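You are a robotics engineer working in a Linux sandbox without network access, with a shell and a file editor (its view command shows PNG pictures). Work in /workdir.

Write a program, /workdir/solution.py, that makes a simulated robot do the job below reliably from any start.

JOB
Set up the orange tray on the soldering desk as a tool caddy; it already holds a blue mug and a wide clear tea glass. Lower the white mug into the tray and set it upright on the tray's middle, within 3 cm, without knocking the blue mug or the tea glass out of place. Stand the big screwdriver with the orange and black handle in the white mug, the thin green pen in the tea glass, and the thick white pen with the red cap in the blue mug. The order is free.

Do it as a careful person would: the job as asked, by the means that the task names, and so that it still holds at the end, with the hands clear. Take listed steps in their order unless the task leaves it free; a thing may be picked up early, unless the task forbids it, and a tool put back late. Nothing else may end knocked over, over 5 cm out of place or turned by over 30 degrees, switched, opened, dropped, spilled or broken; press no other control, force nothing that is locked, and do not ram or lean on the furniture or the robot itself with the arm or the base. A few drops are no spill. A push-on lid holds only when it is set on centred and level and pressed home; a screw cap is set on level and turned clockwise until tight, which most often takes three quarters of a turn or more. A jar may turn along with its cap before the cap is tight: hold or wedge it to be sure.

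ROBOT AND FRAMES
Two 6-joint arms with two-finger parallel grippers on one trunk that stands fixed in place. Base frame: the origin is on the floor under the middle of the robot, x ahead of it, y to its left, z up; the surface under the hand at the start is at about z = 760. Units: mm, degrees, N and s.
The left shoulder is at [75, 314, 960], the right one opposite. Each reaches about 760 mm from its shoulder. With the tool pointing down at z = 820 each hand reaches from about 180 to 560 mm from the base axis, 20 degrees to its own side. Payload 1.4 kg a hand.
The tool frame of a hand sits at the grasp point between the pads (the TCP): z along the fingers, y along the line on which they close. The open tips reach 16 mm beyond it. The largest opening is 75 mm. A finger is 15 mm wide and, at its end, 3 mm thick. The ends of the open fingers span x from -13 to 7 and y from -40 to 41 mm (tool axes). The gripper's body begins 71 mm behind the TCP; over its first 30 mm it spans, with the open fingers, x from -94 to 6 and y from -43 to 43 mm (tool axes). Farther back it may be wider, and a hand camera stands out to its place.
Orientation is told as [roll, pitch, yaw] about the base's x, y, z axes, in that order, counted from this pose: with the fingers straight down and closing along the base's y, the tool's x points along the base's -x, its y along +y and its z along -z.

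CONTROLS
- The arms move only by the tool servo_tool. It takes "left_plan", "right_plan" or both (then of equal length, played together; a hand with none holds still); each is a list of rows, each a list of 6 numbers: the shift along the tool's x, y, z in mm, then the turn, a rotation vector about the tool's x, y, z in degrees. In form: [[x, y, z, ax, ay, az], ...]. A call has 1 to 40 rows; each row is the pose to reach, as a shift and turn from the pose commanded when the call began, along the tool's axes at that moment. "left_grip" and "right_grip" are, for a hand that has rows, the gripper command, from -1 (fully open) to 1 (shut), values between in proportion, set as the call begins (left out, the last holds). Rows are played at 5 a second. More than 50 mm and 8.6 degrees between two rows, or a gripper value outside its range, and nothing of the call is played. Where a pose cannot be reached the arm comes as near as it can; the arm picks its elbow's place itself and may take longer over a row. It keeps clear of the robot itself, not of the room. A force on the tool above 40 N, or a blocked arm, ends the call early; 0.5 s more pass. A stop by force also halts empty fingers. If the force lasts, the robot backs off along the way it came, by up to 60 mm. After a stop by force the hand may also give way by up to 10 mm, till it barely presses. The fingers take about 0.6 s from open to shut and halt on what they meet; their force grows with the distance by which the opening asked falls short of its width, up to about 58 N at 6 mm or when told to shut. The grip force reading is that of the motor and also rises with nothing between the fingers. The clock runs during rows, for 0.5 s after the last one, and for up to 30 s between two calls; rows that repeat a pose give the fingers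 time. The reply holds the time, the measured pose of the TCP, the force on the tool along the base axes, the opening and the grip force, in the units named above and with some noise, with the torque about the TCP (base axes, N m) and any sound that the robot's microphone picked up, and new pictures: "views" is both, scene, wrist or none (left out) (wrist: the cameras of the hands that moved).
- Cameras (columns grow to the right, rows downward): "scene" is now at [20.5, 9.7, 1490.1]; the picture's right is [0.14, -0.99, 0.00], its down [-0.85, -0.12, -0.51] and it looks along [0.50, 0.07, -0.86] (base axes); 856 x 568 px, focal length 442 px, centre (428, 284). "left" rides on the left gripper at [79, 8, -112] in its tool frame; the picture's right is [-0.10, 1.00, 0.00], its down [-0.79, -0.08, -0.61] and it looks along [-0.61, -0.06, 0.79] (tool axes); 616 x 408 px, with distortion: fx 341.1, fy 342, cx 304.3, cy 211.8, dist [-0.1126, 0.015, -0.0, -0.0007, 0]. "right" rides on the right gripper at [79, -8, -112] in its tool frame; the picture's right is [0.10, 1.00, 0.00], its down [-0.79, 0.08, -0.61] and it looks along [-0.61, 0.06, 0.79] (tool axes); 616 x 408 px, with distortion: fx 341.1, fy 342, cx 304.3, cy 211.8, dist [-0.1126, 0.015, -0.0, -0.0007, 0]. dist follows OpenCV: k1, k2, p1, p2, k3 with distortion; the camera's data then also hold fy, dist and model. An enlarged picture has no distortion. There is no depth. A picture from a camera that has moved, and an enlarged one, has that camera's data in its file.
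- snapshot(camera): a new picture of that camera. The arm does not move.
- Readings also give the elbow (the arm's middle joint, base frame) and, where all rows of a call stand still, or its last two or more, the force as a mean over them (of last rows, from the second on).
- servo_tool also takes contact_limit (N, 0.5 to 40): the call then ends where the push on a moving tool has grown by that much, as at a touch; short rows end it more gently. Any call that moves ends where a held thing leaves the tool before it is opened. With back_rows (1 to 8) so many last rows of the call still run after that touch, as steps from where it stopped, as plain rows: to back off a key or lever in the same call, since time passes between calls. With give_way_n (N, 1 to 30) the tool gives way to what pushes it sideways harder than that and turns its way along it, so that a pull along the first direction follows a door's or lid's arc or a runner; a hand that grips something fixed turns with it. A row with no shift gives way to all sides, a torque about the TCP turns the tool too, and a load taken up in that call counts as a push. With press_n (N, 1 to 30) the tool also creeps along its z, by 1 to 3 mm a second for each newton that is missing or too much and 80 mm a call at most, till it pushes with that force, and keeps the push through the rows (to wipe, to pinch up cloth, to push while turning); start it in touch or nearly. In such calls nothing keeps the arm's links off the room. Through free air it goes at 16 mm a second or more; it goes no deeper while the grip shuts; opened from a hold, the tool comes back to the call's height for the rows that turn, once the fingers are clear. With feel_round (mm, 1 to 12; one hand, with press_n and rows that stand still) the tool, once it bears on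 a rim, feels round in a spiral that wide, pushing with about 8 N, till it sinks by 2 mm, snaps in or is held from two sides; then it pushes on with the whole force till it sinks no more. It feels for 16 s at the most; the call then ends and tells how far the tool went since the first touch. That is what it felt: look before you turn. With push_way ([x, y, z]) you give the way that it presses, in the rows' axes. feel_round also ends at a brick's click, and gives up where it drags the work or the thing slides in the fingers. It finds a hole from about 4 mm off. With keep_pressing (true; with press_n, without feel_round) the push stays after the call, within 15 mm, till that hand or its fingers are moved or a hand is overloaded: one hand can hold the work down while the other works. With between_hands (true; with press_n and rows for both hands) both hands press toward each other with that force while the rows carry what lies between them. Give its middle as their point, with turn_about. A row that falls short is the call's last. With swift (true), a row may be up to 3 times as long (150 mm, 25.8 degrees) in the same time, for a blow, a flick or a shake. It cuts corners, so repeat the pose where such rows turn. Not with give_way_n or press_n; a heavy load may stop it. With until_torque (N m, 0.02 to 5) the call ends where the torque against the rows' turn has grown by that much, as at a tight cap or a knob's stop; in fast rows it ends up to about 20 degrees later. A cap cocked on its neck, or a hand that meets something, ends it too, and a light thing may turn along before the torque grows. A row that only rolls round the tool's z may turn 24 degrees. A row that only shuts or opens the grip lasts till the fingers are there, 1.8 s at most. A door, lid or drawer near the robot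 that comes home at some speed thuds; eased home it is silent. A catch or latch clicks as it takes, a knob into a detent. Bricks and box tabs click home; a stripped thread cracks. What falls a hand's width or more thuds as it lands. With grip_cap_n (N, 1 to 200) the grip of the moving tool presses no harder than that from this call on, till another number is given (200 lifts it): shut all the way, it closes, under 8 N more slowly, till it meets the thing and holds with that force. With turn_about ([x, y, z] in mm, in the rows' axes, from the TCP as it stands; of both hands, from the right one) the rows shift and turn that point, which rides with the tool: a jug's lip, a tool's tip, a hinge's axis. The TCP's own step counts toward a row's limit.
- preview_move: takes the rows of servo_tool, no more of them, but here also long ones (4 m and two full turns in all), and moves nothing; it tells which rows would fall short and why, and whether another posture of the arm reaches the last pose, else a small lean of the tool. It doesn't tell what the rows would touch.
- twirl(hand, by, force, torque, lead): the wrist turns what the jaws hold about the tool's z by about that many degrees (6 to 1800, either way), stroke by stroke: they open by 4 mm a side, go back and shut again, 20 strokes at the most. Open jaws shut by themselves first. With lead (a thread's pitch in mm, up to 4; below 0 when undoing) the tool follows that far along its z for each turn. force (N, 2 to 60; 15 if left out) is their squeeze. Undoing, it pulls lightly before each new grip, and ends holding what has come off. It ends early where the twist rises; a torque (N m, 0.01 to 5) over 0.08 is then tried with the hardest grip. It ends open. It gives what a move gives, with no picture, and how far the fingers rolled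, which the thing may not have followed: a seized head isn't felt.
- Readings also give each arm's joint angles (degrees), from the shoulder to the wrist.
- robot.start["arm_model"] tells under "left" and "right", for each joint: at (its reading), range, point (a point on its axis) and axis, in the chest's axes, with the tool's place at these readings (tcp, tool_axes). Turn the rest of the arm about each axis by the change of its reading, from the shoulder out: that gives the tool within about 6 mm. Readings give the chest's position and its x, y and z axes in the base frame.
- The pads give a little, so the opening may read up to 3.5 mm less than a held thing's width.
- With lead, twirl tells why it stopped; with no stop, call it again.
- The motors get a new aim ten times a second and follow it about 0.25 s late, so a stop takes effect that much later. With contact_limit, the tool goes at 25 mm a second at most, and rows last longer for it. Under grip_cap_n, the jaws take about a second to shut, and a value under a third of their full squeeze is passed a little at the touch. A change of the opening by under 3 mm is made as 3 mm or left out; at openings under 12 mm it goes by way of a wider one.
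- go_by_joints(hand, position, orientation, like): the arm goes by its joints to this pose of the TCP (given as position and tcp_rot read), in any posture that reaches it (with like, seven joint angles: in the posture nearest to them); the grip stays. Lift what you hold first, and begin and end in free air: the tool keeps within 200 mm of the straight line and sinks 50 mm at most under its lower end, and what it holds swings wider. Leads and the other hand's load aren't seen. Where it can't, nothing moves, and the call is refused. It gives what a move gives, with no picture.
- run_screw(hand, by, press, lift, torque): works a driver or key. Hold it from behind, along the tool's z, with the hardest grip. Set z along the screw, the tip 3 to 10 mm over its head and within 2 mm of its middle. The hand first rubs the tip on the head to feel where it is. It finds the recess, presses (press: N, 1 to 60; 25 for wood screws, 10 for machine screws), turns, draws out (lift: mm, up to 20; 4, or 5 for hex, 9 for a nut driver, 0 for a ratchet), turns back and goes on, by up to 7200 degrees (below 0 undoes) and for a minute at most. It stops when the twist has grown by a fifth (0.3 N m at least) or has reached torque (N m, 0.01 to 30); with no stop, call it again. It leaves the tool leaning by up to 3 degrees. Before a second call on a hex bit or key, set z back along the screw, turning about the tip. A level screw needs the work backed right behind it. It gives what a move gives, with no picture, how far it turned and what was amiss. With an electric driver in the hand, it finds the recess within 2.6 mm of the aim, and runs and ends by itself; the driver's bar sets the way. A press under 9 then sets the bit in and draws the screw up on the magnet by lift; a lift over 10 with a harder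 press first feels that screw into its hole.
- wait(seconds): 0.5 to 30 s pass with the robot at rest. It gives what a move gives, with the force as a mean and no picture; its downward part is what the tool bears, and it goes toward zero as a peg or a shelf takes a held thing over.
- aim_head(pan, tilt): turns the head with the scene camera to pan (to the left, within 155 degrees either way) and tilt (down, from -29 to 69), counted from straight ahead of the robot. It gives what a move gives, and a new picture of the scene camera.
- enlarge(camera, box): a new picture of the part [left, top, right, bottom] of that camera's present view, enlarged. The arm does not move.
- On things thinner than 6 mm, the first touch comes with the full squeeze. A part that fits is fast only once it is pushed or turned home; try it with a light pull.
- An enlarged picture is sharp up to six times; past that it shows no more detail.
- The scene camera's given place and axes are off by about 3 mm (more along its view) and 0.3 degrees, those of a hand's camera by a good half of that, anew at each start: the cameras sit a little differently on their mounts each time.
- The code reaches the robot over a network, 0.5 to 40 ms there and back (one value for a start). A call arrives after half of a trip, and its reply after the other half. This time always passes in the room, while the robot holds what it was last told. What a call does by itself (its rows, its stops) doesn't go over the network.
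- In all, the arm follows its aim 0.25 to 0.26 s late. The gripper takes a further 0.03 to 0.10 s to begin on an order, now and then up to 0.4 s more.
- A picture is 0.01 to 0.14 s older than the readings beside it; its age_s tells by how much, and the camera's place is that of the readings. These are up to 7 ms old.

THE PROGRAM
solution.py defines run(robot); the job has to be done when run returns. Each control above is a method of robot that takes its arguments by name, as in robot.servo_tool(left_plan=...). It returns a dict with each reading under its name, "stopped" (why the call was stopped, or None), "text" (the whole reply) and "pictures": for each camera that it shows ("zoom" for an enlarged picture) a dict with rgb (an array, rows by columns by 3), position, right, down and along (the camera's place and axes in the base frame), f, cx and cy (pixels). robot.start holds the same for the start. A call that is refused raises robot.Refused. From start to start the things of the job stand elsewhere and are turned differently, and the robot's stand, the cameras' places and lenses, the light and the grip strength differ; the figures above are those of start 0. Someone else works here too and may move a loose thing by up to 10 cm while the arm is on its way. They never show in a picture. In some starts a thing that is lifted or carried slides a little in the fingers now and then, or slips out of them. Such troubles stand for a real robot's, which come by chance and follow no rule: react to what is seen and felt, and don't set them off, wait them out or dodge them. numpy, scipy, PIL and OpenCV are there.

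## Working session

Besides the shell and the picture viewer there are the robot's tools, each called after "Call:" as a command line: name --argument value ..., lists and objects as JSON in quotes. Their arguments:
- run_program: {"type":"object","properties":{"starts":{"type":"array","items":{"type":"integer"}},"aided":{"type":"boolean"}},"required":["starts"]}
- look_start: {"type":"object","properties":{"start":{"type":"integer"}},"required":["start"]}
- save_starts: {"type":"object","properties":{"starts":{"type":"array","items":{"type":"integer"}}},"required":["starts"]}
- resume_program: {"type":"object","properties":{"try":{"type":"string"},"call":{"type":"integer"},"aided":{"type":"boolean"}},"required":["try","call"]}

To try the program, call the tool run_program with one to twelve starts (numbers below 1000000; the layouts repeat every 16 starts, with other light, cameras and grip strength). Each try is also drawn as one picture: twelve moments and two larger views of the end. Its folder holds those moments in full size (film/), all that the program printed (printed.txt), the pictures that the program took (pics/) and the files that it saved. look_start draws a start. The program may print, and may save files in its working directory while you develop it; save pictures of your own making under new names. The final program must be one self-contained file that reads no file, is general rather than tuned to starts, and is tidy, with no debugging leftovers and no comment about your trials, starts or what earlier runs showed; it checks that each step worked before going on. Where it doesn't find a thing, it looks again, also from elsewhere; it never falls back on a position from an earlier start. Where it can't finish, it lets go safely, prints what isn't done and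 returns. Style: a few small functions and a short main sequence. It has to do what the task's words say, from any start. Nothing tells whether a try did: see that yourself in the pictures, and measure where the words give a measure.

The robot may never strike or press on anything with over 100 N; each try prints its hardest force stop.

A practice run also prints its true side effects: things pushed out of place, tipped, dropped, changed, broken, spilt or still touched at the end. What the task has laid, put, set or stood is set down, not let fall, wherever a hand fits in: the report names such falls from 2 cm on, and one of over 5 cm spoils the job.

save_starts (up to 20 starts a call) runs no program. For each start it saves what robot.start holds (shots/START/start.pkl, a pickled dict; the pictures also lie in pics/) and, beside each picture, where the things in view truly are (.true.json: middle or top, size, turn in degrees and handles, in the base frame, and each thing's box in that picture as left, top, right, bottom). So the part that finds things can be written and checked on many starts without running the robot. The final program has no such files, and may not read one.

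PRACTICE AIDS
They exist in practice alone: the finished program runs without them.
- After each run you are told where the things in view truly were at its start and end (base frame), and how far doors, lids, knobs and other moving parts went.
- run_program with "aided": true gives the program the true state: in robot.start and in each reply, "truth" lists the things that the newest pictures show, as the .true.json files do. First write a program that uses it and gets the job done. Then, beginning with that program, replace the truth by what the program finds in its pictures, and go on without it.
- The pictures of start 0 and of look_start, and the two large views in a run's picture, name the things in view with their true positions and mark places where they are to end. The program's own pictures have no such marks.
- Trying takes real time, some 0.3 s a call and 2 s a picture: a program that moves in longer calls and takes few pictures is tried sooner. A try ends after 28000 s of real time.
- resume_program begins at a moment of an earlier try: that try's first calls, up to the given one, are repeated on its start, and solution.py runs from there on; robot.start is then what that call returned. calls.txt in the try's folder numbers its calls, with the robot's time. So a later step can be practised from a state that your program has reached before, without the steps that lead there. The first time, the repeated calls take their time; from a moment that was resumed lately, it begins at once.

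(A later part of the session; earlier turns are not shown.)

```bash
cd /workdir/dev; cat p3_plan.py p4_job.py spy.py build.sh dbg.py
```

```text
# ---------------------------------------------------------------- planning

def spread_for(shape):
    """How wide the fingers open round a thing."""
    return 40 if shape is WHITE_MUG else 2 * shape.r.max() + 25


def rim_grips(mug):
    """Hand poses in the mug's frame that pinch its wall beside the handle, and what speaks against each.
    A deep pinch on the side away from the desk's front edge is the safest."""
    azimuth, tilt, way, depth = every(np.arange(55, 306, 10), (15, 25, 33, 40), (-90, 90), (34, 42, 50))
    tips = np.stack([36 + 0 * depth, np.sign(way) * depth * np.tan(np.radians(tilt - 20)) / 2, MUG_HEIGHT - depth], -1)
    grips = pose(turn("Z", azimuth)) @ hand_pose(tips, way, tilt) @ pose(at=-16 * UP)
    toward_edge = np.maximum(-(mug[:3, :3] @ turn("Z", azimuth))[:, 0, 0], 0)
    return grips, np.abs(tilt - 25) / 5 + (50 - depth) / 3 + 20 * toward_edge


def stick_grips(stick, z):
    """Hand poses in a lying stick's frame that hold it at z with the fingertips on the desk, and what speaks against each."""
    pitch, side, way = every(np.arange(-30, 31, 6), np.arange(-24, 25, 4), (0, 180))
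    height = np.interp(z, (0, stick.length), stick.rest)
    bite = (height - (spread_for(stick) / 2 + 3) * np.abs(np.sin(np.radians(side)))) / np.cos(np.radians(side))
    depth = bite / np.cos(np.radians(pitch)) - 6 * np.abs(np.tan(np.radians(pitch)))
    grips = pose(turn("ZY", side, -90) @ turn("ZY", way, pitch), z * UP) @ pose(at=(depth - 16)[:, None] * UP)
    fit = bite > 0.4 * height
    return grips[fit], (8 * (1 - bite / height) + np.abs(pitch) / 30)[fit]


class Room:
    """What stands on the desk, as points."""

    def __init__(self, clutter, places):
        self.tree = cKDTree(np.vstack([clutter] + [moved(place, shape.skin) for shape, place in places.items()]))

    def clearance(self, poses, points):
        return np.minimum(self.tree.query(moved(poses, points), distance_upper_bound=30)[0].min(-1), 30)

    def comfort(self, arm, hands, opening):
        """For each hand pose, the lesser of its room to the joints' limits and its room to the things and the desk."""
        comfort = np.minimum(3 * arm.margin(hands), 30)
        reached, parts = comfort > 0, hand_parts(opening)
        above_desk = moved(hands[reached], np.vstack(parts[2:]))[..., 2].min(-1) - DESK
        comfort[reached] = np.min([comfort[reached], self.clearance(hands[reached], np.vstack(parts)), above_desk], axis=0)
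        return comfort


def worth(comfort):
    """Little room counts heavily against a pose, and none rules it out."""
    return np.where(comfort > 2, 12 * np.log(np.maximum(comfort, 2) / 30), -np.inf)


class Goals:
    """Poses that a thing may end in, the poses from which it is lowered to them, and what speaks against each."""

    def __init__(self, ends, entries, costs):
        self.ends, self.entries, self.costs = ends, entries, costs

    def rate(self, arm, room, shape, grip):
        opening = 12 if shape is WHITE_MUG else spread_for(shape) - 10
        comfort = np.minimum(room.comfort(arm, self.ends @ grip, opening), 3 * arm.margin(raised(self.entries, 25) @ grip))
        return worth(comfort) - self.costs


def goals_in_tray(room, tray):
    way, aside, shift = every((0, 180), np.arange(-40, 41, 10), (-3, 0, 3))
    ends = tray @ pose(turn("Z", way + aside), np.stack([way / 11 - 8, shift, TRAY_FLOOR + 0 * way], -1))
    return Goals(ends, raised(ends, MUG_HEIGHT + 15), -worth(room.clearance(ends, WHITE_MUG.skin[WHITE_MUG.skin[:, 2] > 10])))


def goals_in_cup(stick, cup, tip_down):
    """The stick leans as far as it safely can, so that it has little way to go when it is let go."""
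    azimuth, lean, spin = every(np.arange(-30, 91, 15), np.arange(0, stick.lean + 1, 5), np.arange(0, 360, 15))
    ends = standing(stick, cup, tip_down, azimuth, lean, spin)
    foot = moved(ends, UP[None] * (0 if tip_down else stick.length))[:, 0]
    return Goals(ends, pose(at=cup[:3, 3] + (MUG_HEIGHT + 15) * UP - foot) @ ends, (stick.lean - lean) / 5)


def goals_on_desk(arm, room, stick):
    """Free places where a stick lies across the arm's reach, the way it is best taken up."""
    reach, swing, across = every((380, 420, 460), np.arange(-30, 51, 8), (-110, -90, -70, 70, 90, 110))
    ends = lying(stick, arm.base + turn("Z", swing)[:, :, 0] * reach[:, None], swing + across)
    return Goals(ends, raised(ends, 30), -worth(room.clearance(ends, stick.skin[::5]) - 15))


def choose_grip(arm, room, shape, place, grips, costs, goals):
    """The merit of the best grip that suits both where the thing is and where it goes, and that grip."""
    merits = worth(room.comfort(arm, place @ grips, spread_for(shape))) - costs
    best = (-np.inf, None)
    for i in np.argsort(-merits):
        if merits[i] > best[0]:
            merit = merits[i] + goals.rate(arm, room, shape, grips[i]).max()
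            best = max(best, (merit, grips[i]), key=lambda each: each[0])
    return best


# ---------------------------------------------------------------- the job

CUPS = {WHITE_PEN: BLUE_MUG, GREEN_PEN: GLASS, SCREWDRIVER: WHITE_MUG}


def first(results):
    return next((each for each in results if each is not None), None)


class Job:
    def __init__(self, robot):
        self.robot, self.left, self.right = robot, Arm(robot, "left"), Arm(robot, "right")
        self.places, self.clutter, self.done = {}, np.zeros((0, 3)), set()
        self.held = self.grip = self.scene = None

    def room(self, without=None):
        return Room(self.clutter, {shape: place for shape, place in self.places.items() if shape is not without})

    # ---- looking

    def zoom(self, centre, half):
        u, v = self.scene.pixels(np.array([centre]))[0]
        size = half * self.scene.picture["f"] / norm(centre - self.scene.eye)
        rows, columns = self.scene.clear.shape
        box = np.clip([u - 1.5 * size, v - size, u + 1.5 * size, v + size], 0, (columns, rows) * 2)
        return View(self.robot.enlarge(camera="scene", box=box.astype(int).tolist())["pictures"]["zoom"])

    def wrist_view(self, arm):
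        view = View(arm.picture())
        view.camera = arm.hand @ inv(arm.read_pose()) @ view.camera
        return view.hide(arm.hand, hand_parts(arm.opening)[:3])

    def survey(self):
        """Finds the things anew with the head's camera."""
        self.scene = View(self.robot.aim_head(pan=0, tilt=55)["pictures"]["scene"])
        tray = find_tray(self.scene)
        if tray is None:
            raise Setback("the tray is not to be seen")
        centre = tray[:3, 3]
        near, left, right = self.zoom(centre + 40 * UP, 180), self.zoom(centre + (0, 300, 0), 210), self.zoom(centre - (0, 340, 0), 210)
        found = {TRAY: refine(near, TRAY, tray, (3, 3, 0, 0, 0, 1)), GLASS: find_glass(near, tray),
                 BLUE_MUG: find_mug(near, BLUE_MUG, centre, (130, 130), [])}
        cups = [found[cup] for cup in (GLASS, BLUE_MUG) if found[cup] is not None]
        for view, spot, half in ((near, centre, (120, 120)), (left, centre + (0, 350, 0), (180, 200))):
            if (mug := find_mug(view, WHITE_MUG, spot, half, cups)) is not None:
                found[WHITE_MUG] = turn_to_handle(view, mug)
                break
        for stick in CUPS:
            found[stick] = first(find_lying(view, stick, centre - (0, 200, 0), (200, 300)) for view in (right, near))
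        self.places = {shape: place for shape, place in found.items() if place is not None}
        self.clutter = find_clutter(self.scene, self.places)

    def calibrate(self, arm):
        """Learns where the hand truly is from how its camera sees the tray."""
        centre = self.places[TRAY][:3, 3]
        x, y, _ = outward = unit((centre - arm.base) * (1, 1, 0))
        self.travel(arm, arm.within_reach(hand_pose(centre - 130 * outward + 260 * UP, np.degrees(np.arctan2(y, x)), 22)))
        view, hand = self.wrist_view(arm), arm.hand
        marks = {shape: self.places[shape] for shape in (TRAY, GLASS, BLUE_MUG)}
        rows = optimise(lambda rows, gap: sum(view.score(shape, nudged(place, rows, hand), gap) for shape, place in marks.items()),
                        (8, 8, 8, 2.5, 2.5, 2.5), blur=14)
        arm.correct(hand @ inv(to_pose(rows)))

    def sight(self, arm, shape, doubt):
        """Finds a thing with the hand's camera; it stands where it was surveyed, so any shift is the hand's error."""
        view, place = self.wrist_view(arm), self.places[shape]
        seen = refine(view, shape, place, doubt, blur=2 * doubt[0])
        shift = middle(shape, place) - middle(shape, seen)
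        if view.match(shape, seen) < 0.25 or norm(shift) > 25:
            raise Setback(f"the {shape.name} is no longer where it was")
        arm.correct(pose(at=shift) @ arm.hand)
        self.places[shape] = pose(at=shift) @ seen

    def check_hold(self, arm):
        """Finds how the thing sits in the fingers and where the hand is, with the hand's camera and the head's."""
        shape, hand, place = self.held, arm.hand, arm.hand @ inv(self.grip)
        wrist, scene = self.wrist_view(arm), self.zoom(middle(shape, place), 130).hide(hand, hand_parts(arm.opening))

        def score(rows, gap):
            places = nudged(place, rows[:, :6], hand)
            return wrist.score(shape, places, gap) + scene.score(shape, pose(at=rows[:, 6:]) @ places, 1.5 * gap)

        rows = optimise(score, (7, 1.5, 3, 1.5, 5, 1.5, 4, 4, 8), blur=7)
        self.grip = inv(nudged(place, rows[:6], hand)) @ hand
        arm.correct(pose(at=rows[6:]) @ hand)

    # ---- moving

    def travel(self, arm, goal):
        """Goes by the arch that keeps clearest of everything on the desk."""
        room, points = self.room(self.held), np.vstack(hand_parts(arm.opening))
        if self.held:
            points = np.vstack([points, moved(inv(self.grip), self.held.skin[::3])])

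        def cost(bow):
            path = arm.sweep(goal, bow)
            clear = np.min([room.clearance(path, points), moved(path, points)[..., 2].min(1) - DESK, 15 * arm.margin(path)], axis=0)
            return ((30 - clear) ** 2).sum() + 5 * bow

        arm.follow(arm.sweep(goal, min(range(0, 36, 4), key=cost)))

    def park(self, arm):
        goal = hand_pose((200, 560 * arm.sign, 960), 50 * arm.sign, 0)
        if self.places:
            self.travel(arm, goal)
        else:
            arm.glide(arm.within_reach(raised(arm.hand, 70)))
            arm.follow(arm.sweep(goal, 5))

    def take(self, arm, shape, grip):
        is_mug, place = shape is WHITE_MUG, self.places[shape]
        arm.set_opening(spread_for(shape))
        over = pose((place @ grip)[:3, :3], middle(shape, place)) @ pose(at=(15, 0, -155 if is_mug else -105))
        self.travel(arm, arm.within_reach(over))
        self.sight(arm, shape, (7, 7, 6, 0, 0, 0 if is_mug else 3))
        arm.settle(arm.within_reach(self.places[shape] @ grip @ pose(at=(0, 0, -100 if is_mug else -55))), within=6)
        self.sight(arm, shape, (3, 3, 1.5, 0, 0, 0 if is_mug else 1.5))
        hand = self.places[shape] @ grip
        if is_mug:
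            arm.settle(raised(hand, 65))
        if arm.lower(hand, touch=not is_mug) > 12:
            raise Setback(f"the fingers met something above the {shape.name}")
        arm.set_opening(0)
        if arm.opening < 3:
            raise Setback(f"the fingers missed the {shape.name}")
        self.held, self.grip = shape, grip
        arm.lift(115 if is_mug else 55)

    def put(self, arm, goals):
        shape, room = self.held, self.room(self.held)
        for _ in range(3):
            best = goals.rate(arm, room, shape, self.grip).argmax()
            self.travel(arm, raised(goals.entries[best], 25) @ self.grip)
            for _ in range(2):
                self.check_hold(arm)
                arm.settle(goals.entries[best] @ self.grip)
            if arm.lower(goals.ends[best] @ self.grip) < 15:
                self.places[shape] = goals.ends[best]
                return self.let_go(arm)
            arm.glide(raised(goals.entries[best], 15) @ self.grip, step=8)
        raise Setback(f"the {shape.name} does not go down into its place")

    def let_go(self, arm):
        shape, self.held = self.held, None
        arm.set_opening(arm.opening + 14)
        hand = arm.hand
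        way = unit(0.3 * UP - hand[:3, 2]) if shape in CUPS else UP
        arm.follow(np.array([arm.within_reach(pose(at=way * each) @ hand) for each in range(5, 95, 8)]))

    def recover(self, arm):
        """Sets down what the hand still holds where it came from, and gets the hand clear."""
        if self.held and arm.opening > 3:
            self.travel(arm, raised(self.places[self.held], 40) @ self.grip)
            arm.lower(self.places[self.held] @ self.grip)
        self.let_go(arm)

    # ---- the steps

    def set_mug(self):
        room, place = self.room(WHITE_MUG), self.places[WHITE_MUG]
        goals = goals_in_tray(room, self.places[TRAY])
        merit, grip = choose_grip(self.left, room, WHITE_MUG, place, *rim_grips(place), goals)
        if grip is None:
            raise Setback("no grip on the white mug reaches the tray")
        self.take(self.left, WHITE_MUG, grip)
        self.put(self.left, goals)

    def stand(self, stick):
        arm, room, place, plans = self.right, self.room(stick), self.places[stick], []
        for z, tip_down in stick.grips:
            goals = goals_in_cup(stick, self.places[CUPS[stick]], tip_down)
            plans.append((*choose_grip(arm, room, stick, place, *stick_grips(stick, z), goals), goals))
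        merit, grip, goals = max(plans, key=lambda plan: plan[0])
        direct = merit > -25
        if not direct:
            goals = goals_on_desk(arm, room, stick)
            merit, grip = choose_grip(arm, room, stick, place, *stick_grips(stick, stick.key[0]), goals)
        if grip is None:
            raise Setback(f"no grip on the {stick.name} can be reached")
        self.take(arm, stick, grip)
        self.put(arm, goals)
        if direct:
            self.done.add(stick)

    def left_to_do(self):
        mug_set = WHITE_MUG in self.places and norm((self.places[WHITE_MUG] - self.places[TRAY])[:2, 3]) < 20
        return [WHITE_MUG] * (not mug_set) + [stick for stick in CUPS if stick not in self.done]


def run(robot):
    job = Job(robot)
    for arm in (job.left, job.right):
        job.park(arm)
    job.survey()
    for _ in range(10):
        if not job.left_to_do():
            break
        shape = job.left_to_do()[0]
        arm = job.left if shape is WHITE_MUG else job.right
        try:
            if not arm.offsets.any():
                job.calibrate(arm)
            job.set_mug() if shape is WHITE_MUG else job.stand(shape)
        except Setback as setback:
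            print("Setback:", setback)
            job.recover(arm)
        job.park(arm)
        job.survey()
    print("Left to do:", [shape.name for shape in job.left_to_do()])


# ======== DEV ONLY ========
import pickle, time, traceback, sys
np.set_printoptions(precision=1, suppress=True, linewidth=200)
LOG, SHOTS, STATE = [], [], {'n': 0, 'truth': None, 't': 0}
class Spy:
    def __init__(s, r): s._r = r; s.start = r.start; s.Refused = r.Refused
    def __getattr__(s, k):
        def call(**a):
            rep = getattr(s._r, k)(**a); STATE['n'] += 1; STATE['t'] = rep.get('t', STATE['t'])
            if rep.get('truth'): STATE['truth'] = rep['truth']
            for w in ('sound', 'heard', 'sounds'):
                if rep.get(w): print('SOUND', rep[w])
            if rep.get('stopped'): say('STOPPED', rep['stopped'])
            LOG.append((k, a, {x: y for x, y in rep.items() if x != 'pictures'}))
            return rep
        return call
OUT = open('trace.txt', 'w')
def say(*a): _print(f"[{STATE['n']} t{STATE['t']:.0f}]", *a, file=OUT, flush=True)
_print = print
def print(*a): say(*a); _print(*a)
def overlay(tag, view, items):
    im = view.picture['rgb'].copy()
    im[view.clear < .5] = im[view.clear < .5] // 4 * 3 + np.uint8((0, 0, 50))
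    for shape, place, *col in items:
        if place is None: continue
        for u, v in view.pixels(shape.outline(place[None], view.eye, 0.01)[0][0]):
            if abs(u) < 5000 and abs(v) < 5000: cv2.circle(im, (int(u * 16), int(v * 16)), 22, col[0] if col else (0, 255, 255), -1, cv2.LINE_AA, 4)
    im = cv2.resize(im, (616, 408), interpolation=cv2.INTER_AREA)
    cv2.putText(im, f"{STATE['n']} {tag}", (4, 16), 0, .55, (0, 0, 0), 3); cv2.putText(im, f"{STATE['n']} {tag}", (4, 16), 0, .55, (255, 255, 0), 1)
    SHOTS.append(im)
VIEWS, CASES = [], []
def pack(v): return dict(picture={k: (cv2.imencode('.png', x)[1] if k == 'rgb' else x) for k, x in v.picture.items()}, camera=v.camera, clear=np.packbits(v.clear > .5))
def wrap(cls, name, after, before=None):
    f = getattr(cls, name)
    def g(self, *a, **k):
        n = len(VIEWS); pre = before(self, *a, **k) if before else None; r = None; ok = False
        try:
            r = f(self, *a, **k); ok = True
            return r
        finally:
            try: after(self, pre, r if ok else 'FAILED', VIEWS[n:], *a, **k)
            except Exception: traceback.print_exc(file=sys.stdout)
    setattr(cls, name, g)
_vi = View.__init__
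def _init(self, *a, **k): _vi(self, *a, **k); VIEWS.append(self); [setattr(v, 'maps', None) for v in VIEWS[:-12] if v.picture['rgb'].shape[1] < 800 or len(VIEWS) > 60 and v in VIEWS[:-40]]
View.__init__ = _init
NAMES = {'orange tray': 'dispatch tray', 'tea glass': 'tea glass', 'screwdriver': 'cross screwdriver', 'green pen': 'pen', 'white pen': 'flux pen', 'white mug': 'mug', 'blue mug': 'mug'}
def case(kind, views, **k): CASES.append(dict(kind=kind, n=STATE['n'], views=[pack(v) for v in views], truth=STATE['truth'], **k))
def named(P): return {s.name: p for s, p in P.items()}
def a_survey(j, pre, r, V, *a, **k):
    case('survey', V, places=named(j.places), clutter=j.clutter)
    say('survey', r if r is not None else '', ' | '.join(f"{s.name} {middle(s, p).round(0)} {np.degrees(np.arctan2(*(p[1::-1, 2] if s in CUPS else p[1::-1, 0]))):.0f} m{max(v.match(s, p) for v in V):.2f}" for s, p in j.places.items()))
    for v in V[1:]:
        overlay('survey', v, list(j.places.items()) + ([(HANDLE, j.places[WHITE_MUG])] if WHITE_MUG in j.places else []))
wrap(Job, 'survey', a_survey)
def a_cal(j, pre, r, V, arm):
    say('calibrate', arm.side, arm.offsets, 'err', arm.hand[:3, 3] - arm.read_pose()[:3, 3])
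    v = V[-1]; case('calibrate', V, places=named(j.places), side=arm.side, read=arm.read_pose(), hand=arm.hand)
    cam = v.camera; v.camera = arm.hand @ inv(arm.read_pose()) @ pose(np.array([v.picture[k] for k in ('right', 'down', 'along')]).T, v.picture['position'])
    say('   matches', [f'{v.match(s, j.places[s]):.2f}' for s in (TRAY, GLASS, BLUE_MUG)]); overlay('calibrate', v, list(j.places.items()))
wrap(Job, 'calibrate', a_cal)
def recam(v, arm): v.camera = arm.hand @ inv(arm.read_pose()) @ pose(np.array([v.picture[k] for k in ('right', 'down', 'along')]).T, v.picture['position'])
def a_sight(j, pre, r, V, arm, shape, *a, **k):
    v = V[-1]; case('sight', V, shape=shape.name, before=pre[1], after=j.places.get(shape), hand0=pre[0], hand=arm.hand, args=a, opening=arm.opening)
    recam(v, arm)
    say('sight', shape.name, r if r is not None else '', 'hand moved', arm.hand[:3, 3] - pre[0][:3, 3], 'turn', to_row(j.places[shape] @ inv(pre[1]))[3:], f'm{v.match(shape, j.places[shape]):.2f}', 'off', arm.offsets)
    overlay('sight', v, [(shape, j.places[shape])])
wrap(Job, 'sight', a_sight, lambda j, arm, shape, *a, **k: (arm.hand, j.places[shape]))
def a_hold(j, pre, r, V, arm, *a, **k):
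    shape = pre[2]; case('hold', V, shape=shape.name, hand0=pre[0], grip0=pre[1], hand=arm.hand, grip=j.grip, opening=arm.opening, places=named(j.places))
    recam(V[0], arm); place = arm.hand @ inv(j.grip)
    say('hold', shape.name, r if r is not None else '', 'in hand', to_row(inv(j.grip) @ pre[1]), 'hand moved', arm.hand[:3, 3] - pre[0][:3, 3], [f'{v.match(shape, place):.2f}' for v in V], 'w', arm.opening, 'mid', middle(shape, place))
    for t in STATE['truth'] or []:
        if t['name'] == NAMES[shape.name] and 'centre' in t and t['centre'][2] > 815: say('      truth', t['centre'])
    for v in V: overlay('hold', v, [(shape, place)])
wrap(Job, 'check_hold', a_hold, lambda j, arm, *a, **k: (arm.hand, j.grip, j.held))
def a_lower(arm, pre, r, V, goal, *a, **k):
    say('lower ->', r, 'off', arm.hand[:3, 3] - goal[:3, 3], 'rot', to_row(inv(goal) @ arm.hand)[3:], 'z', [round(l[2][arm.side + '_position'][2]) for l in LOG[pre:]])
wrap(Arm, 'lower', a_lower, lambda *a, **k: len(LOG))
wrap(Arm, 'set_opening', lambda arm, pre, r, V, w: w == 0 and say('opening', round(w), '->', arm.opening, arm.reading[arm.side + '_grasp_force']))
wrap(Arm, 'settle', lambda arm, pre, r, V, goal, *a, **k: norm(arm.hand[:3, 3] - goal[:3, 3]) > 6 and say('settle', len(LOG) - pre, arm.hand[:3, 3] - goal[:3, 3]), lambda *a, **k: len(LOG))
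wrap(Job, 'take', lambda *a, **k: None, lambda j, arm, shape, grip: say('TAKE', shape.name, 'joints', arm.joints(j.places[shape] @ grip), 'grip', grip[:3, 3], grip[:3, 2].round(2) * 100))
wrap(Job, 'let_go', lambda *a, **k: None, lambda j, arm: say('LET GO joints', arm.joints(arm.hand), arm.hand[:3, 3]))
_run = run
def run(robot):
    t0 = time.process_time()
    try: _run(Spy(robot))
    except Exception: traceback.print_exc(file=sys.stdout)
    say('cpu', round(time.process_time() - t0))
    pickle.dump((LOG, CASES), open('log.pkl', 'wb'))
    for i in range(0, len(SHOTS), 9):
        ims = SHOTS[i:i + 9]; ims += [ims[0] * 0] * (-len(ims) % 3)
        cv2.imwrite(f'sheet{i // 9}.jpg', np.vstack([np.hstack(ims[k:k + 3]) for k in range(0, len(ims), 3)])[..., ::-1])
#!/bin/bash
# build.sh [dev]
cd /workdir/dev; cat p1_arm.py p2_see.py p3_plan.py p4_job.py > ../solution.py
[ "$1" = dev ] && cat spy.py >> ../solution.py
python -c "exec(open('/workdir/solution.py').read())" && wc -l ../solution.py
import pickle, json, time
np.set_printoptions(precision=1, suppress=True, linewidth=170)
def draw(view, items, img=None):
    im = view.picture['rgb'].copy() if img is None else img
    if img is None: im[view.clear < .5] = im[view.clear < .5] // 2 + (0, 0, 90)
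    for shape, place, *col in items:
        if place is None: continue
        a, b, c = shape.outline(place[None], view.eye, 0.01)
        for u, v in view.pixels(a[0]):
            if abs(u) < 5000 and abs(v) < 5000: cv2.circle(im, (int(u * 16), int(v * 16)), 20, col[0] if col else (0, 255, 255), -1, cv2.LINE_AA, 4)
    return im
PAL = np.array([(255, 128, 0), (255, 0, 0), (0, 255, 0), (0, 0, 255), (255, 255, 255), (160, 0, 200), (0, 0, 0), (0, 0, 0)])
def paint(view): return np.clip(np.tensordot(view.maps[:8], PAL, (0, 0)), 0, 255).astype(np.uint8)
def sheet(ims, name, cols=3, size=(616, 408)):
    ims = [cv2.resize(i, size, interpolation=cv2.INTER_AREA) for i in ims]
    ims += [ims[0] * 0] * (-len(ims) % cols)
    cv2.imwrite(f'/workdir/pics/{name}.png', np.vstack([np.hstack(ims[i:i + cols]) for i in range(0, len(ims), cols)])[..., ::-1])
def mid(shape, place): return moved(place, UP[None] * shape.length / 2)[0]
SH={s.name:s for s in (TRAY,GLASS,BLUE_MUG,WHITE_MUG,SCREWDRIVER,GREEN_PEN,WHITE_PEN)}
def unpack(d):
    p=dict(d['picture']); p['rgb']=cv2.imdecode(p['rgb'],1); v=View(p); v.camera=d['camera']
    v.clear=np.unpackbits(d['clear'])[:v.clear.size].reshape(v.clear.shape).astype(np.float32); return v
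def cases(run,kind=None):
    import glob
    for f in sorted(glob.glob(f'/workdir/runs/{run}/log.pkl')):
        try: C=pickle.load(open(f,'rb'))[1]
        except Exception: continue
        if not isinstance(C,list): continue
        for c in C:
            if kind in (None,c['kind']): c['run']=f.split('/')[-2]; yield c
def grey(m): return np.repeat((m*255).astype(np.uint8)[...,None],3,2)
```

Call:
run_program --starts '[0,2,3,4,5,6]' --aided true

```text
start 0: the program did not end by itself; ended at 163 s after 92 calls; force stops 0; side effects: none; picture: runs/015_start0/film.png
truly, at the start (base frame, mm): mug middle [496.0, 386.0, 807.0], turned 0.0 degrees; dispatch tray top [495.0, 101.0, 763.0], turned -90.0 degrees; pen middle [467.0, -289.0, 765.0], turned 130.0 degrees; tea glass middle [504.0, 2.0, 809.0], turned -90.0 degrees; cross screwdriver middle [581.0, -108.0, 775.0], turned -5.0 degrees; flux pen middle [384.0, -132.0, 767.0], turned -54.0 degrees; mug middle [513.0, 198.0, 810.0], turned 0.0 degrees; cracked ballast board middle [450.0, -450.0, 772.0], turned -90.0 degrees; rechargeable cell middle [630.0, -390.0, 785.0], turned -90.0 degrees; desk spares drawer middle [488.0, -500.0, 659.0], slid to 0.0 (shut 0.0, open 312.0); new lamp module middle [450.0, -600.0, 790.0], turned -90.0 degrees; white projector lens shutter middle [742.0, -346.0, 815.0], slid to 0.0 (shut 0.0, open 66.0); brass wool pot middle [645.0, 450.0, 769.0], turned -90.0 degrees; black meter probe middle [735.0, -450.0, 767.0], turned 0.0 degrees; white projector focus dial middle [800.0, -340.0, 868.0], turned to 0.0 degrees (shut 0.0, open 120.0); soldering iron power switch middle [650.0, 760.0, 788.0], turned to -7.0 degrees (shut -7.0, open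 7.0)
truly, at the end (base frame, mm): mug middle [491.0, 82.0, 810.0], turned -48.0 degrees; dispatch tray top [494.0, 101.0, 763.0], turned -90.0 degrees; pen middle [467.0, -289.0, 765.0], turned 130.0 degrees; tea glass middle [503.0, 2.0, 809.0], turned -90.0 degrees; cross screwdriver middle [581.0, -108.0, 775.0], turned -5.0 degrees; flux pen middle [506.0, 207.0, 831.0], turned 54.0 degrees; mug middle [512.0, 197.0, 810.0], turned -1.0 degrees; cracked ballast board middle [450.0, -450.0, 772.0], turned -90.0 degrees; rechargeable cell middle [630.0, -390.0, 785.0], turned -90.0 degrees; flat rechargeable cell middle [640.0, -430.0, 785.0], turned -90.0 degrees; white projector lens shutter middle [742.0, -346.0, 815.0], slid to 0.0 (shut 0.0, open 66.0); desk spares drawer middle [488.0, -500.0, 659.0], slid to 0.0 (shut 0.0, open 312.0); new lamp module middle [450.0, -600.0, 790.0], turned -90.0 degrees; multimeter range dial middle [705.0, -520.0, 806.0], turned to 0.0 degrees (shut 0.0, open 120.0); white projector focus dial middle [800.0, -340.0, 868.0], turned to 0.0 degrees (shut 0.0, open 120.0); black meter probe middle [735.0, -450.0, 767.0], turned 0.0 degrees
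truly, parts that move: desk spares drawer slides from 0 (shut) to 312 (open) mm: 0 at the start, 0 to 0 on the way, 0 at the end; white projector lens shutter slides from 0 (shut) to 66 (open) mm: 0 at the start, 0 to 0 on the way, 0 at the end; white projector focus dial turns from 0 (shut) to 120 (open) degrees: 0 at the start, 0 to 0 on the way, 0 at the end; soldering iron power switch turns from -7 (shut) to 7 (open) degrees: -7 at the start, -7 to -7 on the way, -7 at the end; air conditioner remote battery lid turns from 0 (shut) to 105 (open) degrees: -0 at the start, -0 to -0 on the way, -0 at the end; solder spool reel turns from 0 (shut) to 360 (open) degrees: 0 at the start, 0 to 0 on the way, 0 at the end; air conditioner remote down button slides from 0 (shut) to 3 (open) mm: -0 at the start, -0 to -0 on the way, -0 at the end; shutter key fob down button slides from 0 (shut) to 3 (open) mm: -0 at the start, -0 to -0 on the way, -0 at the end

start 2: the program ran to its end; ended at 458 s after 197 calls; force stops 0; side effects: elec screwdriver on the floor; picture: runs/015_start2/film.png
truly, at the start (base frame, mm): mug middle [462.0, 391.0, 807.0], turned 0.0 degrees; dispatch tray top [545.0, 101.0, 763.0], turned -90.0 degrees; pen middle [471.0, -142.0, 765.0], turned -127.0 degrees; tea glass middle [554.0, 2.0, 809.0], turned -90.0 degrees; cross screwdriver middle [624.0, -290.0, 775.0], turned -14.0 degrees; flux pen middle [469.0, -288.0, 767.0], turned -85.0 degrees; mug middle [563.0, 198.0, 810.0], turned 0.0 degrees; cracked ballast board middle [500.0, -450.0, 772.0], turned -90.0 degrees; rechargeable cell middle [680.0, -390.0, 785.0], turned -90.0 degrees; new lamp module middle [500.0, -600.0, 790.0], turned -90.0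 degrees; desk spares drawer middle [538.0, -500.0, 659.0], slid to 0.0 (shut 0.0, open 312.0); flat rechargeable cell middle [690.0, -430.0, 785.0], turned -90.0 degrees; white projector lens shutter middle [792.0, -346.0, 815.0], slid to 0.0 (shut 0.0, open 66.0); brass wool pot middle [695.0, 450.0, 769.0], turned -90.0 degrees; black meter probe middle [785.0, -450.0, 767.0], turned 0.0 degrees; dispatch tray middle [545.0, 101.0, 790.0], turned -90.0 degrees
truly, at the end (base frame, mm): mug middle [503.0, 75.0, 810.0], turned -33.0 degrees; pen middle [516.0, 5.0, 832.0], turned 90.0 degrees; tea glass middle [516.0, -8.0, 809.0], turned -84.0 degrees; cross screwdriver middle [412.0, -118.0, 15.0], turned 116.0 degrees; flux pen middle [480.0, 190.0, 834.0], turned -154.0 degrees; mug middle [506.0, 188.0, 810.0], turned 6.0 degrees; new lamp module middle [500.0, -600.0, 790.0], turned -90.0 degrees; cracked ballast board middle [500.0, -450.0, 772.0], turned -90.0 degrees; desk spares drawer middle [538.0, -500.0, 659.0], slid to -0.0 (shut 0.0, open 312.0)
truly, parts that move: desk spares drawer slides from 0 (shut) to 312 (open) mm: 0 at the start, 0 to 0 on the way, -0 at the end; white projector lens shutter slides from 0 (shut) to 66 (open) mm: 0 at the start, 0 to 0 on the way, 0 at the end; air conditioner remote battery lid turns from 0 (shut) to 105 (open) degrees: -0 at the start, -0 to -0 on the way, -0 at the end; solder spool reel turns from 0 (shut) to 360 (open) degrees: 0 at the start, 0 to 0 on the way, 0 at the end; air conditioner remote down button slides from 0 (shut) to 3 (open) mm: -0 at the start, -0 to -0 on the way, -0 at the end; air conditioner remote up button slides from 0 (shut) to 3 (open) mm: -0 at the start, -0 to -0 on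 the way, -0 at the end; air conditioner remote power button slides from 0 (shut) to 3 (open) mm: -0 at the start, -0 to -0 on the way, -0 at the end; multimeter range dial turns from 0 (shut) to 120 (open) degrees: 0 at the start, 0 to 0 on the way, 0 at the end
Setback: the fingers met something above the green pen
Setback: stopped in row 9 (right hand): the held thing left the tool; the commanded pose is now the measured one
Setback: the fingers met something above the green pen
Setback: stopped in row 9 (right hand): the held thing left the tool; the commanded pose is now the measured one
SOUND thud, thud
SOUND thud
Traceback (most recent call last):
  File "solution.py", line 880, in run
    try: _run(Spy(robot))
         ~~~~^^^^^^^^^^^^
  File "solution.py", line 785, in run
    job.set_mug() if shape is WHITE_MUG else job.stand(shape)
                                             ~~~~~~~~~^^^^^^^
  File "solution.py", line 751, in stand
    arm, room, place, plans = self.right, self.room(stick), self.places[stick], []
                                                            ~~~~~~~~~~~^^^^^^^
KeyError: <<run_path>.Round object at 0x7fe0309e0050>

start 3: the program ran to its end; ended at 180 s after 96 calls; force stops 0; side effects: flux pen is still touched; picture: runs/015_start3/film.png
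truly, at the start (base frame, mm): mug middle [551.0, 350.0, 807.0], turned 0.0 degrees; dispatch tray top [545.0, 51.0, 763.0], turned -90.0 degrees; pen middle [414.0, -179.0, 765.0], turned 87.0 degrees; tea glass middle [554.0, -48.0, 809.0], turned -90.0 degrees; cross screwdriver middle [598.0, -226.0, 775.0], turned 81.0 degrees; flux pen middle [474.0, -195.0, 767.0], turned -112.0 degrees; mug middle [563.0, 148.0, 810.0], turned 0.0 degrees; cracked ballast board middle [500.0, -500.0, 772.0], turned -90.0 degrees; rechargeable cell middle [680.0, -440.0, 785.0], turned -90.0 degrees; desk spares drawer middle [538.0, -550.0, 659.0], slid to 0.0 (shut 0.0, open 312.0); new lamp module middle [500.0, -650.0, 790.0], turned -90.0 degrees; dispatch tray middle [545.0, 51.0, 790.0], turned -90.0 degrees; white projector lens shutter middle [792.0, -396.0, 815.0], slid to 0.0 (shut 0.0, open 66.0); brass wool pot middle [695.0, 400.0, 769.0], turned -90.0 degrees; soldering iron power switch middle [700.0, 710.0, 788.0], turned to -7.0 degrees (shut -7.0, open 7.0); iron cord switch middle [700.0, 710.0, 772.0], turned -90.0 degrees
truly, at the end (base frame, mm): mug middle [552.0, 37.0, 810.0], turned -33.0 degrees; pen middle [414.0, -179.0, 765.0], turned 87.0 degrees; tea glass middle [554.0, -48.0, 809.0], turned -90.0 degrees; cross screwdriver middle [598.0, -226.0, 775.0], turned 81.0 degrees; flux pen middle [499.0, -197.0, 773.0], turned -112.0 degrees; mug middle [563.0, 148.0, 810.0], turned 0.0 degrees; cracked ballast board middle [500.0, -500.0, 772.0], turned -90.0 degrees; rechargeable cell middle [680.0, -440.0, 785.0], turned -90.0 degrees; dispatch tray middle [545.0, 51.0, 790.0], turned -90.0 degrees; flat rechargeable cell middle [690.0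, -480.0, 785.0], turned -90.0 degrees; desk spares drawer middle [538.0, -550.0, 659.0], slid to 0.0 (shut 0.0, open 312.0); white projector lens shutter middle [792.0, -396.0, 815.0], slid to 0.0 (shut 0.0, open 66.0); air conditioner remote battery lid middle [716.0, 50.0, 793.0], turned to -0.0 degrees (shut 0.0, open 105.0); white projector lamp cover middle [864.0, -190.0, 863.0], turned to -0.0 degrees (shut 0.0, open 105.0); new air filter middle [827.0, -50.0, 766.0], turned -90.0 degrees; white projector focus dial middle [850.0, -390.0, 868.0], turned to 0.0 degrees (shut 0.0, open 120.0)
truly, parts that move: desk spares drawer slides from 0 (shut) to 312 (open) mm: 0 at the start, 0 to 0 on the way, 0 at the end; white projector lens shutter slides from 0 (shut) to 66 (open) mm: 0 at the start, 0 to 0 on the way, 0 at the end; soldering iron power switch turns from -7 (shut) to 7 (open) degrees: -7 at the start, -7 to -7 on the way, -7 at the end; air conditioner remote battery lid turns from 0 (shut) to 105 (open) degrees: -0 at the start, -0 to -0 on the way, -0 at the end; solder spool reel turns from 0 (shut) to 360 (open) degrees: 0 at the start, 0 to 0 on the way, 0 at the end; air conditioner remote down button slides from 0 (shut) to 3 (open) mm: -0 at the start, -0 to -0 on the way, -0 at the end; air conditioner remote up button slides from 0 (shut) to 3 (open) mm: -0 at the start, -0 to -0 on the way, -0 at the end; shutter key fob down button slides from 0 (shut) to 3 (open) mm: -0 at the start, -0 to -0 on the way, -0 at the end
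Setback: the white mug is no longer where it was
Setback: the arm fell short
Traceback (most recent call last):
  File "solution.py", line 785, in run
    job.set_mug() if shape is WHITE_MUG else job.stand(shape)
                                             ~~~~~~~~~^^^^^^^
  File "solution.py", line 763, in stand
    self.put(arm, goals)
    ~~~~~~~~^^^^^^^^^^^^
  File "solution.py", line 719, in put
    if arm.lower(goals.ends[best] @ self.grip) < 15:
       ~~~~~~~~~^^^^^^^^^^^^^^^^^^^^^^^^^^^^^^
  File "solution.py", line 831, in g
    r = f(self, *a, **k); ok = True
  File "solution.py", line 164, in lower
    self.glide(aim, step=8)
    ~~~~~~~~~~^^^^^^^^^^^^^
  File "solution.py", line 150, in glide
    self.play(self.command @ to_pose(row * np.linspace(0, 1, count + 1)[1:, None]))
    ~~~~~~~~~^^^^^^^^^^^^^^^^^^^^^^^^^^^^^^^^^^^^^^^^^^^^^^^^^^^^^^^^^^^^^^^^^^^^^^
  File "solution.py", line 141, in play
    raise Setback(self.reading["stopped"] or "the arm fell short")
<run_path>.Setback: the arm fell short

During handling of the above exception, another exception occurred:

Traceback (most recent call last):
  File "solution.py", line 880, in run
    try: _run(Spy(robot))
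         ~~~~^^^^^^^^^^^^
  File "solution.py", line 788, in run
    job.recover(arm)
    ~~~~~~~~~~~^^^^^
  File "solution.py", line 736, in recover
    arm.lower(self.places[self.held] @ self.grip)
    ~~~~~~~~~^^^^^^^^^^^^^^^^^^^^^^^^^^^^^^^^^^^^
  File "solution.py", line 831, in g
    r = f(self, *a, **k); ok = True
  File "solution.py", line 168, in lower
    self.play([self.command] * 12, press_n=2, push_way=(-self.command[2, :3]).tolist())
    ~~~~~~~~~^^^^^^^^^^^^^^^^^^^^^^^^^^^^^^^^^^^^^^^^^^^^^^^^^^^^^^^^^^^^^^^^^^^^^^^^^^
  File "solution.py", line 141, in play
    raise Setback(self.reading["stopped"] or "the arm fell short")
<run_path>.Setback: the arm fell short

start 4: the program ran to its end; ended at 367 s after 170 calls; force stops 0; side effects: out tray was pushed out of place; picture: runs/015_start4/film.png
truly, at the start (base frame, mm): mug middle [521.0, 444.0, 807.0], turned 0.0 degrees; dispatch tray top [495.0, 51.0, 763.0], turned -90.0 degrees; pen middle [459.0, -187.0, 765.0], turned -89.0 degrees; tea glass middle [504.0, -48.0, 809.0], turned -90.0 degrees; cross screwdriver middle [591.0, -295.0, 775.0], turned 71.0 degrees; flux pen middle [454.0, -320.0, 767.0], turned -13.0 degrees; mug middle [513.0, 148.0, 810.0], turned 0.0 degrees; cracked ballast board middle [450.0, -500.0, 772.0], turned -90.0 degrees; desk spares drawer middle [488.0, -550.0, 659.0], slid to 0.0 (shut 0.0, open 312.0); white projector lens shutter middle [742.0, -396.0, 815.0], slid to 0.0 (shut 0.0, open 66.0); brass wool pot middle [645.0, 400.0, 769.0], turned -90.0 degrees; dispatch tray middle [495.0, 51.0, 790.0], turned -90.0 degrees; soldering iron power switch middle [650.0, 710.0, 788.0], turned to -7.0 degrees (shut -7.0, open 7.0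); iron cord switch middle [650.0, 710.0, 772.0], turned -90.0 degrees; white projector focus dial middle [800.0, -390.0, 868.0], turned to 0.0 degrees (shut 0.0, open 120.0); multimeter range dial middle [705.0, -570.0, 806.0], turned to 0.0 degrees (shut 0.0, open 120.0)
truly, at the end (base frame, mm): mug middle [457.0, 42.0, 810.0], turned -14.0 degrees; pen middle [387.0, -22.0, 767.0], turned -154.0 degrees; tea glass middle [461.0, -41.0, 809.0], turned -77.0 degrees; cross screwdriver middle [464.0, 47.0, 863.0], turned 152.0 degrees; flux pen middle [455.0, 152.0, 834.0], turned -5.0 degrees; mug middle [451.0, 155.0, 810.0], turned 6.0 degrees; new lamp module middle [450.0, -650.0, 790.0], turned -90.0 degrees; cracked ballast board middle [450.0, -500.0, 772.0], turned -90.0 degrees; desk spares drawer middle [488.0, -550.0, 659.0], slid to 0.0 (shut 0.0, open 312.0)
truly, parts that move: desk spares drawer slides from 0 (shut) to 312 (open) mm: 0 at the start, 0 to 0 on the way, 0 at the end; white projector lens shutter slides from 0 (shut) to 66 (open) mm: 0 at the start, 0 to 0 on the way, 0 at the end; soldering iron power switch turns from -7 (shut) to 7 (open) degrees: -7 at the start, -7 to -7 on the way, -7 at the end; white projector focus dial turns from 0 (shut) to 120 (open) degrees: 0 at the start, 0 to 0 on the way, 0 at the end; multimeter range dial turns from 0 (shut) to 120 (open) degrees: 0 at the start, 0 to 0 on the way, 0 at the end; white projector lamp cover turns from 0 (shut) to 105 (open) degrees: -0 at the start, -0 to -0 on the way, -0 at the end; air conditioner remote battery lid turns from 0 (shut) to 105 (open) degrees: -0 at the start, -0 to -0 on the way, -0 at the end; solder spool reel turns from 0 (shut) to 360 (open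) degrees: 0 at the start, 0 to 0 on the way, 0 at the end
SOUND thud
Setback: stopped in row 15 (right hand): the held thing left the tool; the commanded pose is now the measured one
Left to do: []

start 5: the program did not end by itself; ended at 275 s after 146 calls; force stops 0; side effects: none; picture: runs/015_start5/film.png
truly, at the start (base frame, mm): mug middle [518.0, 399.0, 807.0], turned 0.0 degrees; dispatch tray top [495.0, 1.0, 763.0], turned -90.0 degrees; pen middle [456.0, -286.0, 765.0], turned -84.0 degrees; tea glass middle [504.0, -98.0, 809.0], turned -90.0 degrees; cross screwdriver middle [575.0, -326.0, 775.0], turned 116.0 degrees; flux pen middle [383.0, -338.0, 767.0], turned 114.0 degrees; mug middle [513.0, 98.0, 810.0], turned 0.0 degrees; cracked ballast board middle [450.0, -550.0, 772.0], turned -90.0 degrees; rechargeable cell middle [630.0, -490.0, 785.0], turned -90.0 degrees; dispatch tray middle [495.0, 1.0, 790.0], turned -90.0 degrees; flat rechargeable cell middle [640.0, -530.0, 785.0], turned -90.0 degrees; soldering iron power switch middle [650.0, 660.0, 788.0], turned to -7.0 degrees (shut -7.0, open 7.0); iron cord switch middle [650.0, 660.0, 772.0], turned -90.0 degrees; brass wool pot middle [645.0, 350.0, 769.0], turned -90.0 degrees; desk spares drawer middle [488.0, -600.0, 659.0], slid to 0.0 (shut 0.0, open 312.0); air conditioner remote battery lid middle [666.0, 0.0, 793.0], turned to -0.0 degrees (shut 0.0, open 105.0)
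truly, at the end (base frame, mm): mug middle [501.0, -11.0, 810.0], turned -29.0 degrees; pen middle [516.0, -99.0, 833.0], turned -29.0 degrees; tea glass middle [504.0, -98.0, 809.0], turned -90.0 degrees; cross screwdriver middle [575.0, -326.0, 775.0], turned 116.0 degrees; flux pen middle [511.0, 107.0, 834.0], turned 44.0 degrees; mug middle [513.0, 98.0, 810.0], turned 0.0 degrees; rechargeable cell middle [630.0, -490.0, 785.0], turned -90.0 degrees; white projector lens shutter middle [742.0, -446.0, 815.0], slid to 0.0 (shut 0.0, open 66.0); flat rechargeable cell middle [640.0, -530.0, 785.0], turned -90.0 degrees; white projector lamp cover middle [814.0, -240.0, 863.0], turned to -0.0 degrees (shut 0.0, open 105.0); cracked ballast board middle [450.0, -550.0, 772.0], turned -90.0 degrees; white projector middle [870.0, -340.0, 809.0], turned -90.0 degrees; black meter probe middle [735.0, -550.0, 767.0], turned 0.0 degrees; new air filter middle [777.0, -100.0, 766.0], turned -90.0 degrees; white projector power button middle [895.0, -340.0, 861.0], slid to -0.0 (shut 0.0, open 3.0); white projector source button middle [895.0, -390.0, 861.0], slid to -0.0 (shut 0.0, open 3.0)
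truly, parts that move: soldering iron power switch turns from -7 (shut) to 7 (open) degrees: -7 at the start, -7 to -7 on the way, -7 at the end; desk spares drawer slides from 0 (shut) to 312 (open) mm: 0 at the start, 0 to 0 on the way, 0 at the end; air conditioner remote battery lid turns from 0 (shut) to 105 (open) degrees: -0 at the start, -0 to -0 on the way, -0 at the end; white projector lamp cover turns from 0 (shut) to 105 (open) degrees: -0 at the start, -0 to -0 on the way, -0 at the end; white projector focus dial turns from 0 (shut) to 120 (open) degrees: 0 at the start, 0 to 0 on the way, 0 at the end; solder spool reel turns from 0 (shut) to 360 (open) degrees: 0 at the start, 0 to 0 on the way, 0 at the end; air conditioner remote down button slides from 0 (shut) to 3 (open) mm: -0 at the start, -0 to -0 on the way, -0 at the end; shutter key fob down button slides from 0 (shut) to 3 (open) mm: -0 at the start, -0 to -0 on the way, -0 at the end
Setback: the fingers missed the green pen

start 6: the program ran to its end; ended at 320 s after 153 calls; force stops 0; side effects: none; picture: runs/015_start6/film.png
truly, at the start (base frame, mm): mug middle [497.0, 318.0, 807.0], turned 0.0 degrees; dispatch tray top [495.0, 101.0, 763.0], turned -90.0 degrees; pen middle [472.0, -252.0, 765.0], turned -96.0 degrees; tea glass middle [504.0, 2.0, 809.0], turned -90.0 degrees; cross screwdriver middle [550.0, -326.0, 775.0], turned 107.0 degrees; flux pen middle [417.0, -271.0, 767.0], turned 82.0 degrees; mug middle [513.0, 198.0, 810.0], turned 0.0 degrees; cracked ballast board middle [450.0, -450.0, 772.0], turned -90.0 degrees; desk spares drawer middle [488.0, -500.0, 659.0], slid to 0.0 (shut 0.0, open 312.0); new lamp module middle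 [450.0, -600.0, 790.0], turned -90.0 degrees; brass wool pot middle [645.0, 450.0, 769.0], turned -90.0 degrees; white projector lens shutter middle [742.0, -346.0, 815.0], slid to 0.0 (shut 0.0, open 66.0); multimeter range dial middle [705.0, -520.0, 806.0], turned to 0.0 degrees (shut 0.0, open 120.0); solder spool reel middle [645.0, 325.0, 800.0], turned to 0.0 degrees (shut 0.0, open 360.0); solder spool middle [645.0, 335.0, 790.0], turned -90.0 degrees; white projector focus dial middle [800.0, -340.0, 868.0], turned to 0.0 degrees (shut 0.0, open 120.0)
truly, at the end (base frame, mm): mug middle [495.0, 84.0, 810.0], turned -41.0 degrees; dispatch tray top [495.0, 101.0, 763.0], turned -90.0 degrees; pen middle [510.0, 13.0, 832.0], turned -106.0 degrees; tea glass middle [504.0, 2.0, 809.0], turned -90.0 degrees; cross screwdriver middle [478.0, 120.0, 862.0], turned -93.0 degrees; flux pen middle [506.0, 207.0, 834.0], turned -46.0 degrees; mug middle [513.0, 198.0, 810.0], turned 0.0 degrees; new lamp module middle [450.0, -600.0, 790.0], turned -90.0 degrees; cracked ballast board middle [450.0, -450.0, 772.0], turned -90.0 degrees; desk spares drawer middle [488.0, -500.0, 659.0], slid to 0.0 (shut 0.0, open 312.0)
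truly, parts that move: desk spares drawer slides from 0 (shut) to 312 (open) mm: 0 at the start, 0 to 0 on the way, 0 at the end; white projector lens shutter slides from 0 (shut) to 66 (open) mm: 0 at the start, 0 to 0 on the way, 0 at the end; multimeter range dial turns from 0 (shut) to 120 (open) degrees: 0 at the start, 0 to 0 on the way, 0 at the end; solder spool reel turns from 0 (shut) to 360 (open) degrees: 0 at the start, 0 to 0 on the way, 0 at the end; white projector focus dial turns from 0 (shut) to 120 (open) degrees: 0 at the start, 0 to 0 on the way, 0 at the end; white projector lamp cover turns from 0 (shut) to 105 (open) degrees: -0 at the start, -0 to -0 on the way, -0 at the end; air conditioner remote battery lid turns from 0 (shut) to 105 (open) degrees: -0 at the start, -0 to -0 on the way, -0 at the end; air conditioner remote down button slides from 0 (shut) to 3 (open) mm: -0 at the start, -0 to -0 on the way, -0 at the end
Left to do: []
```

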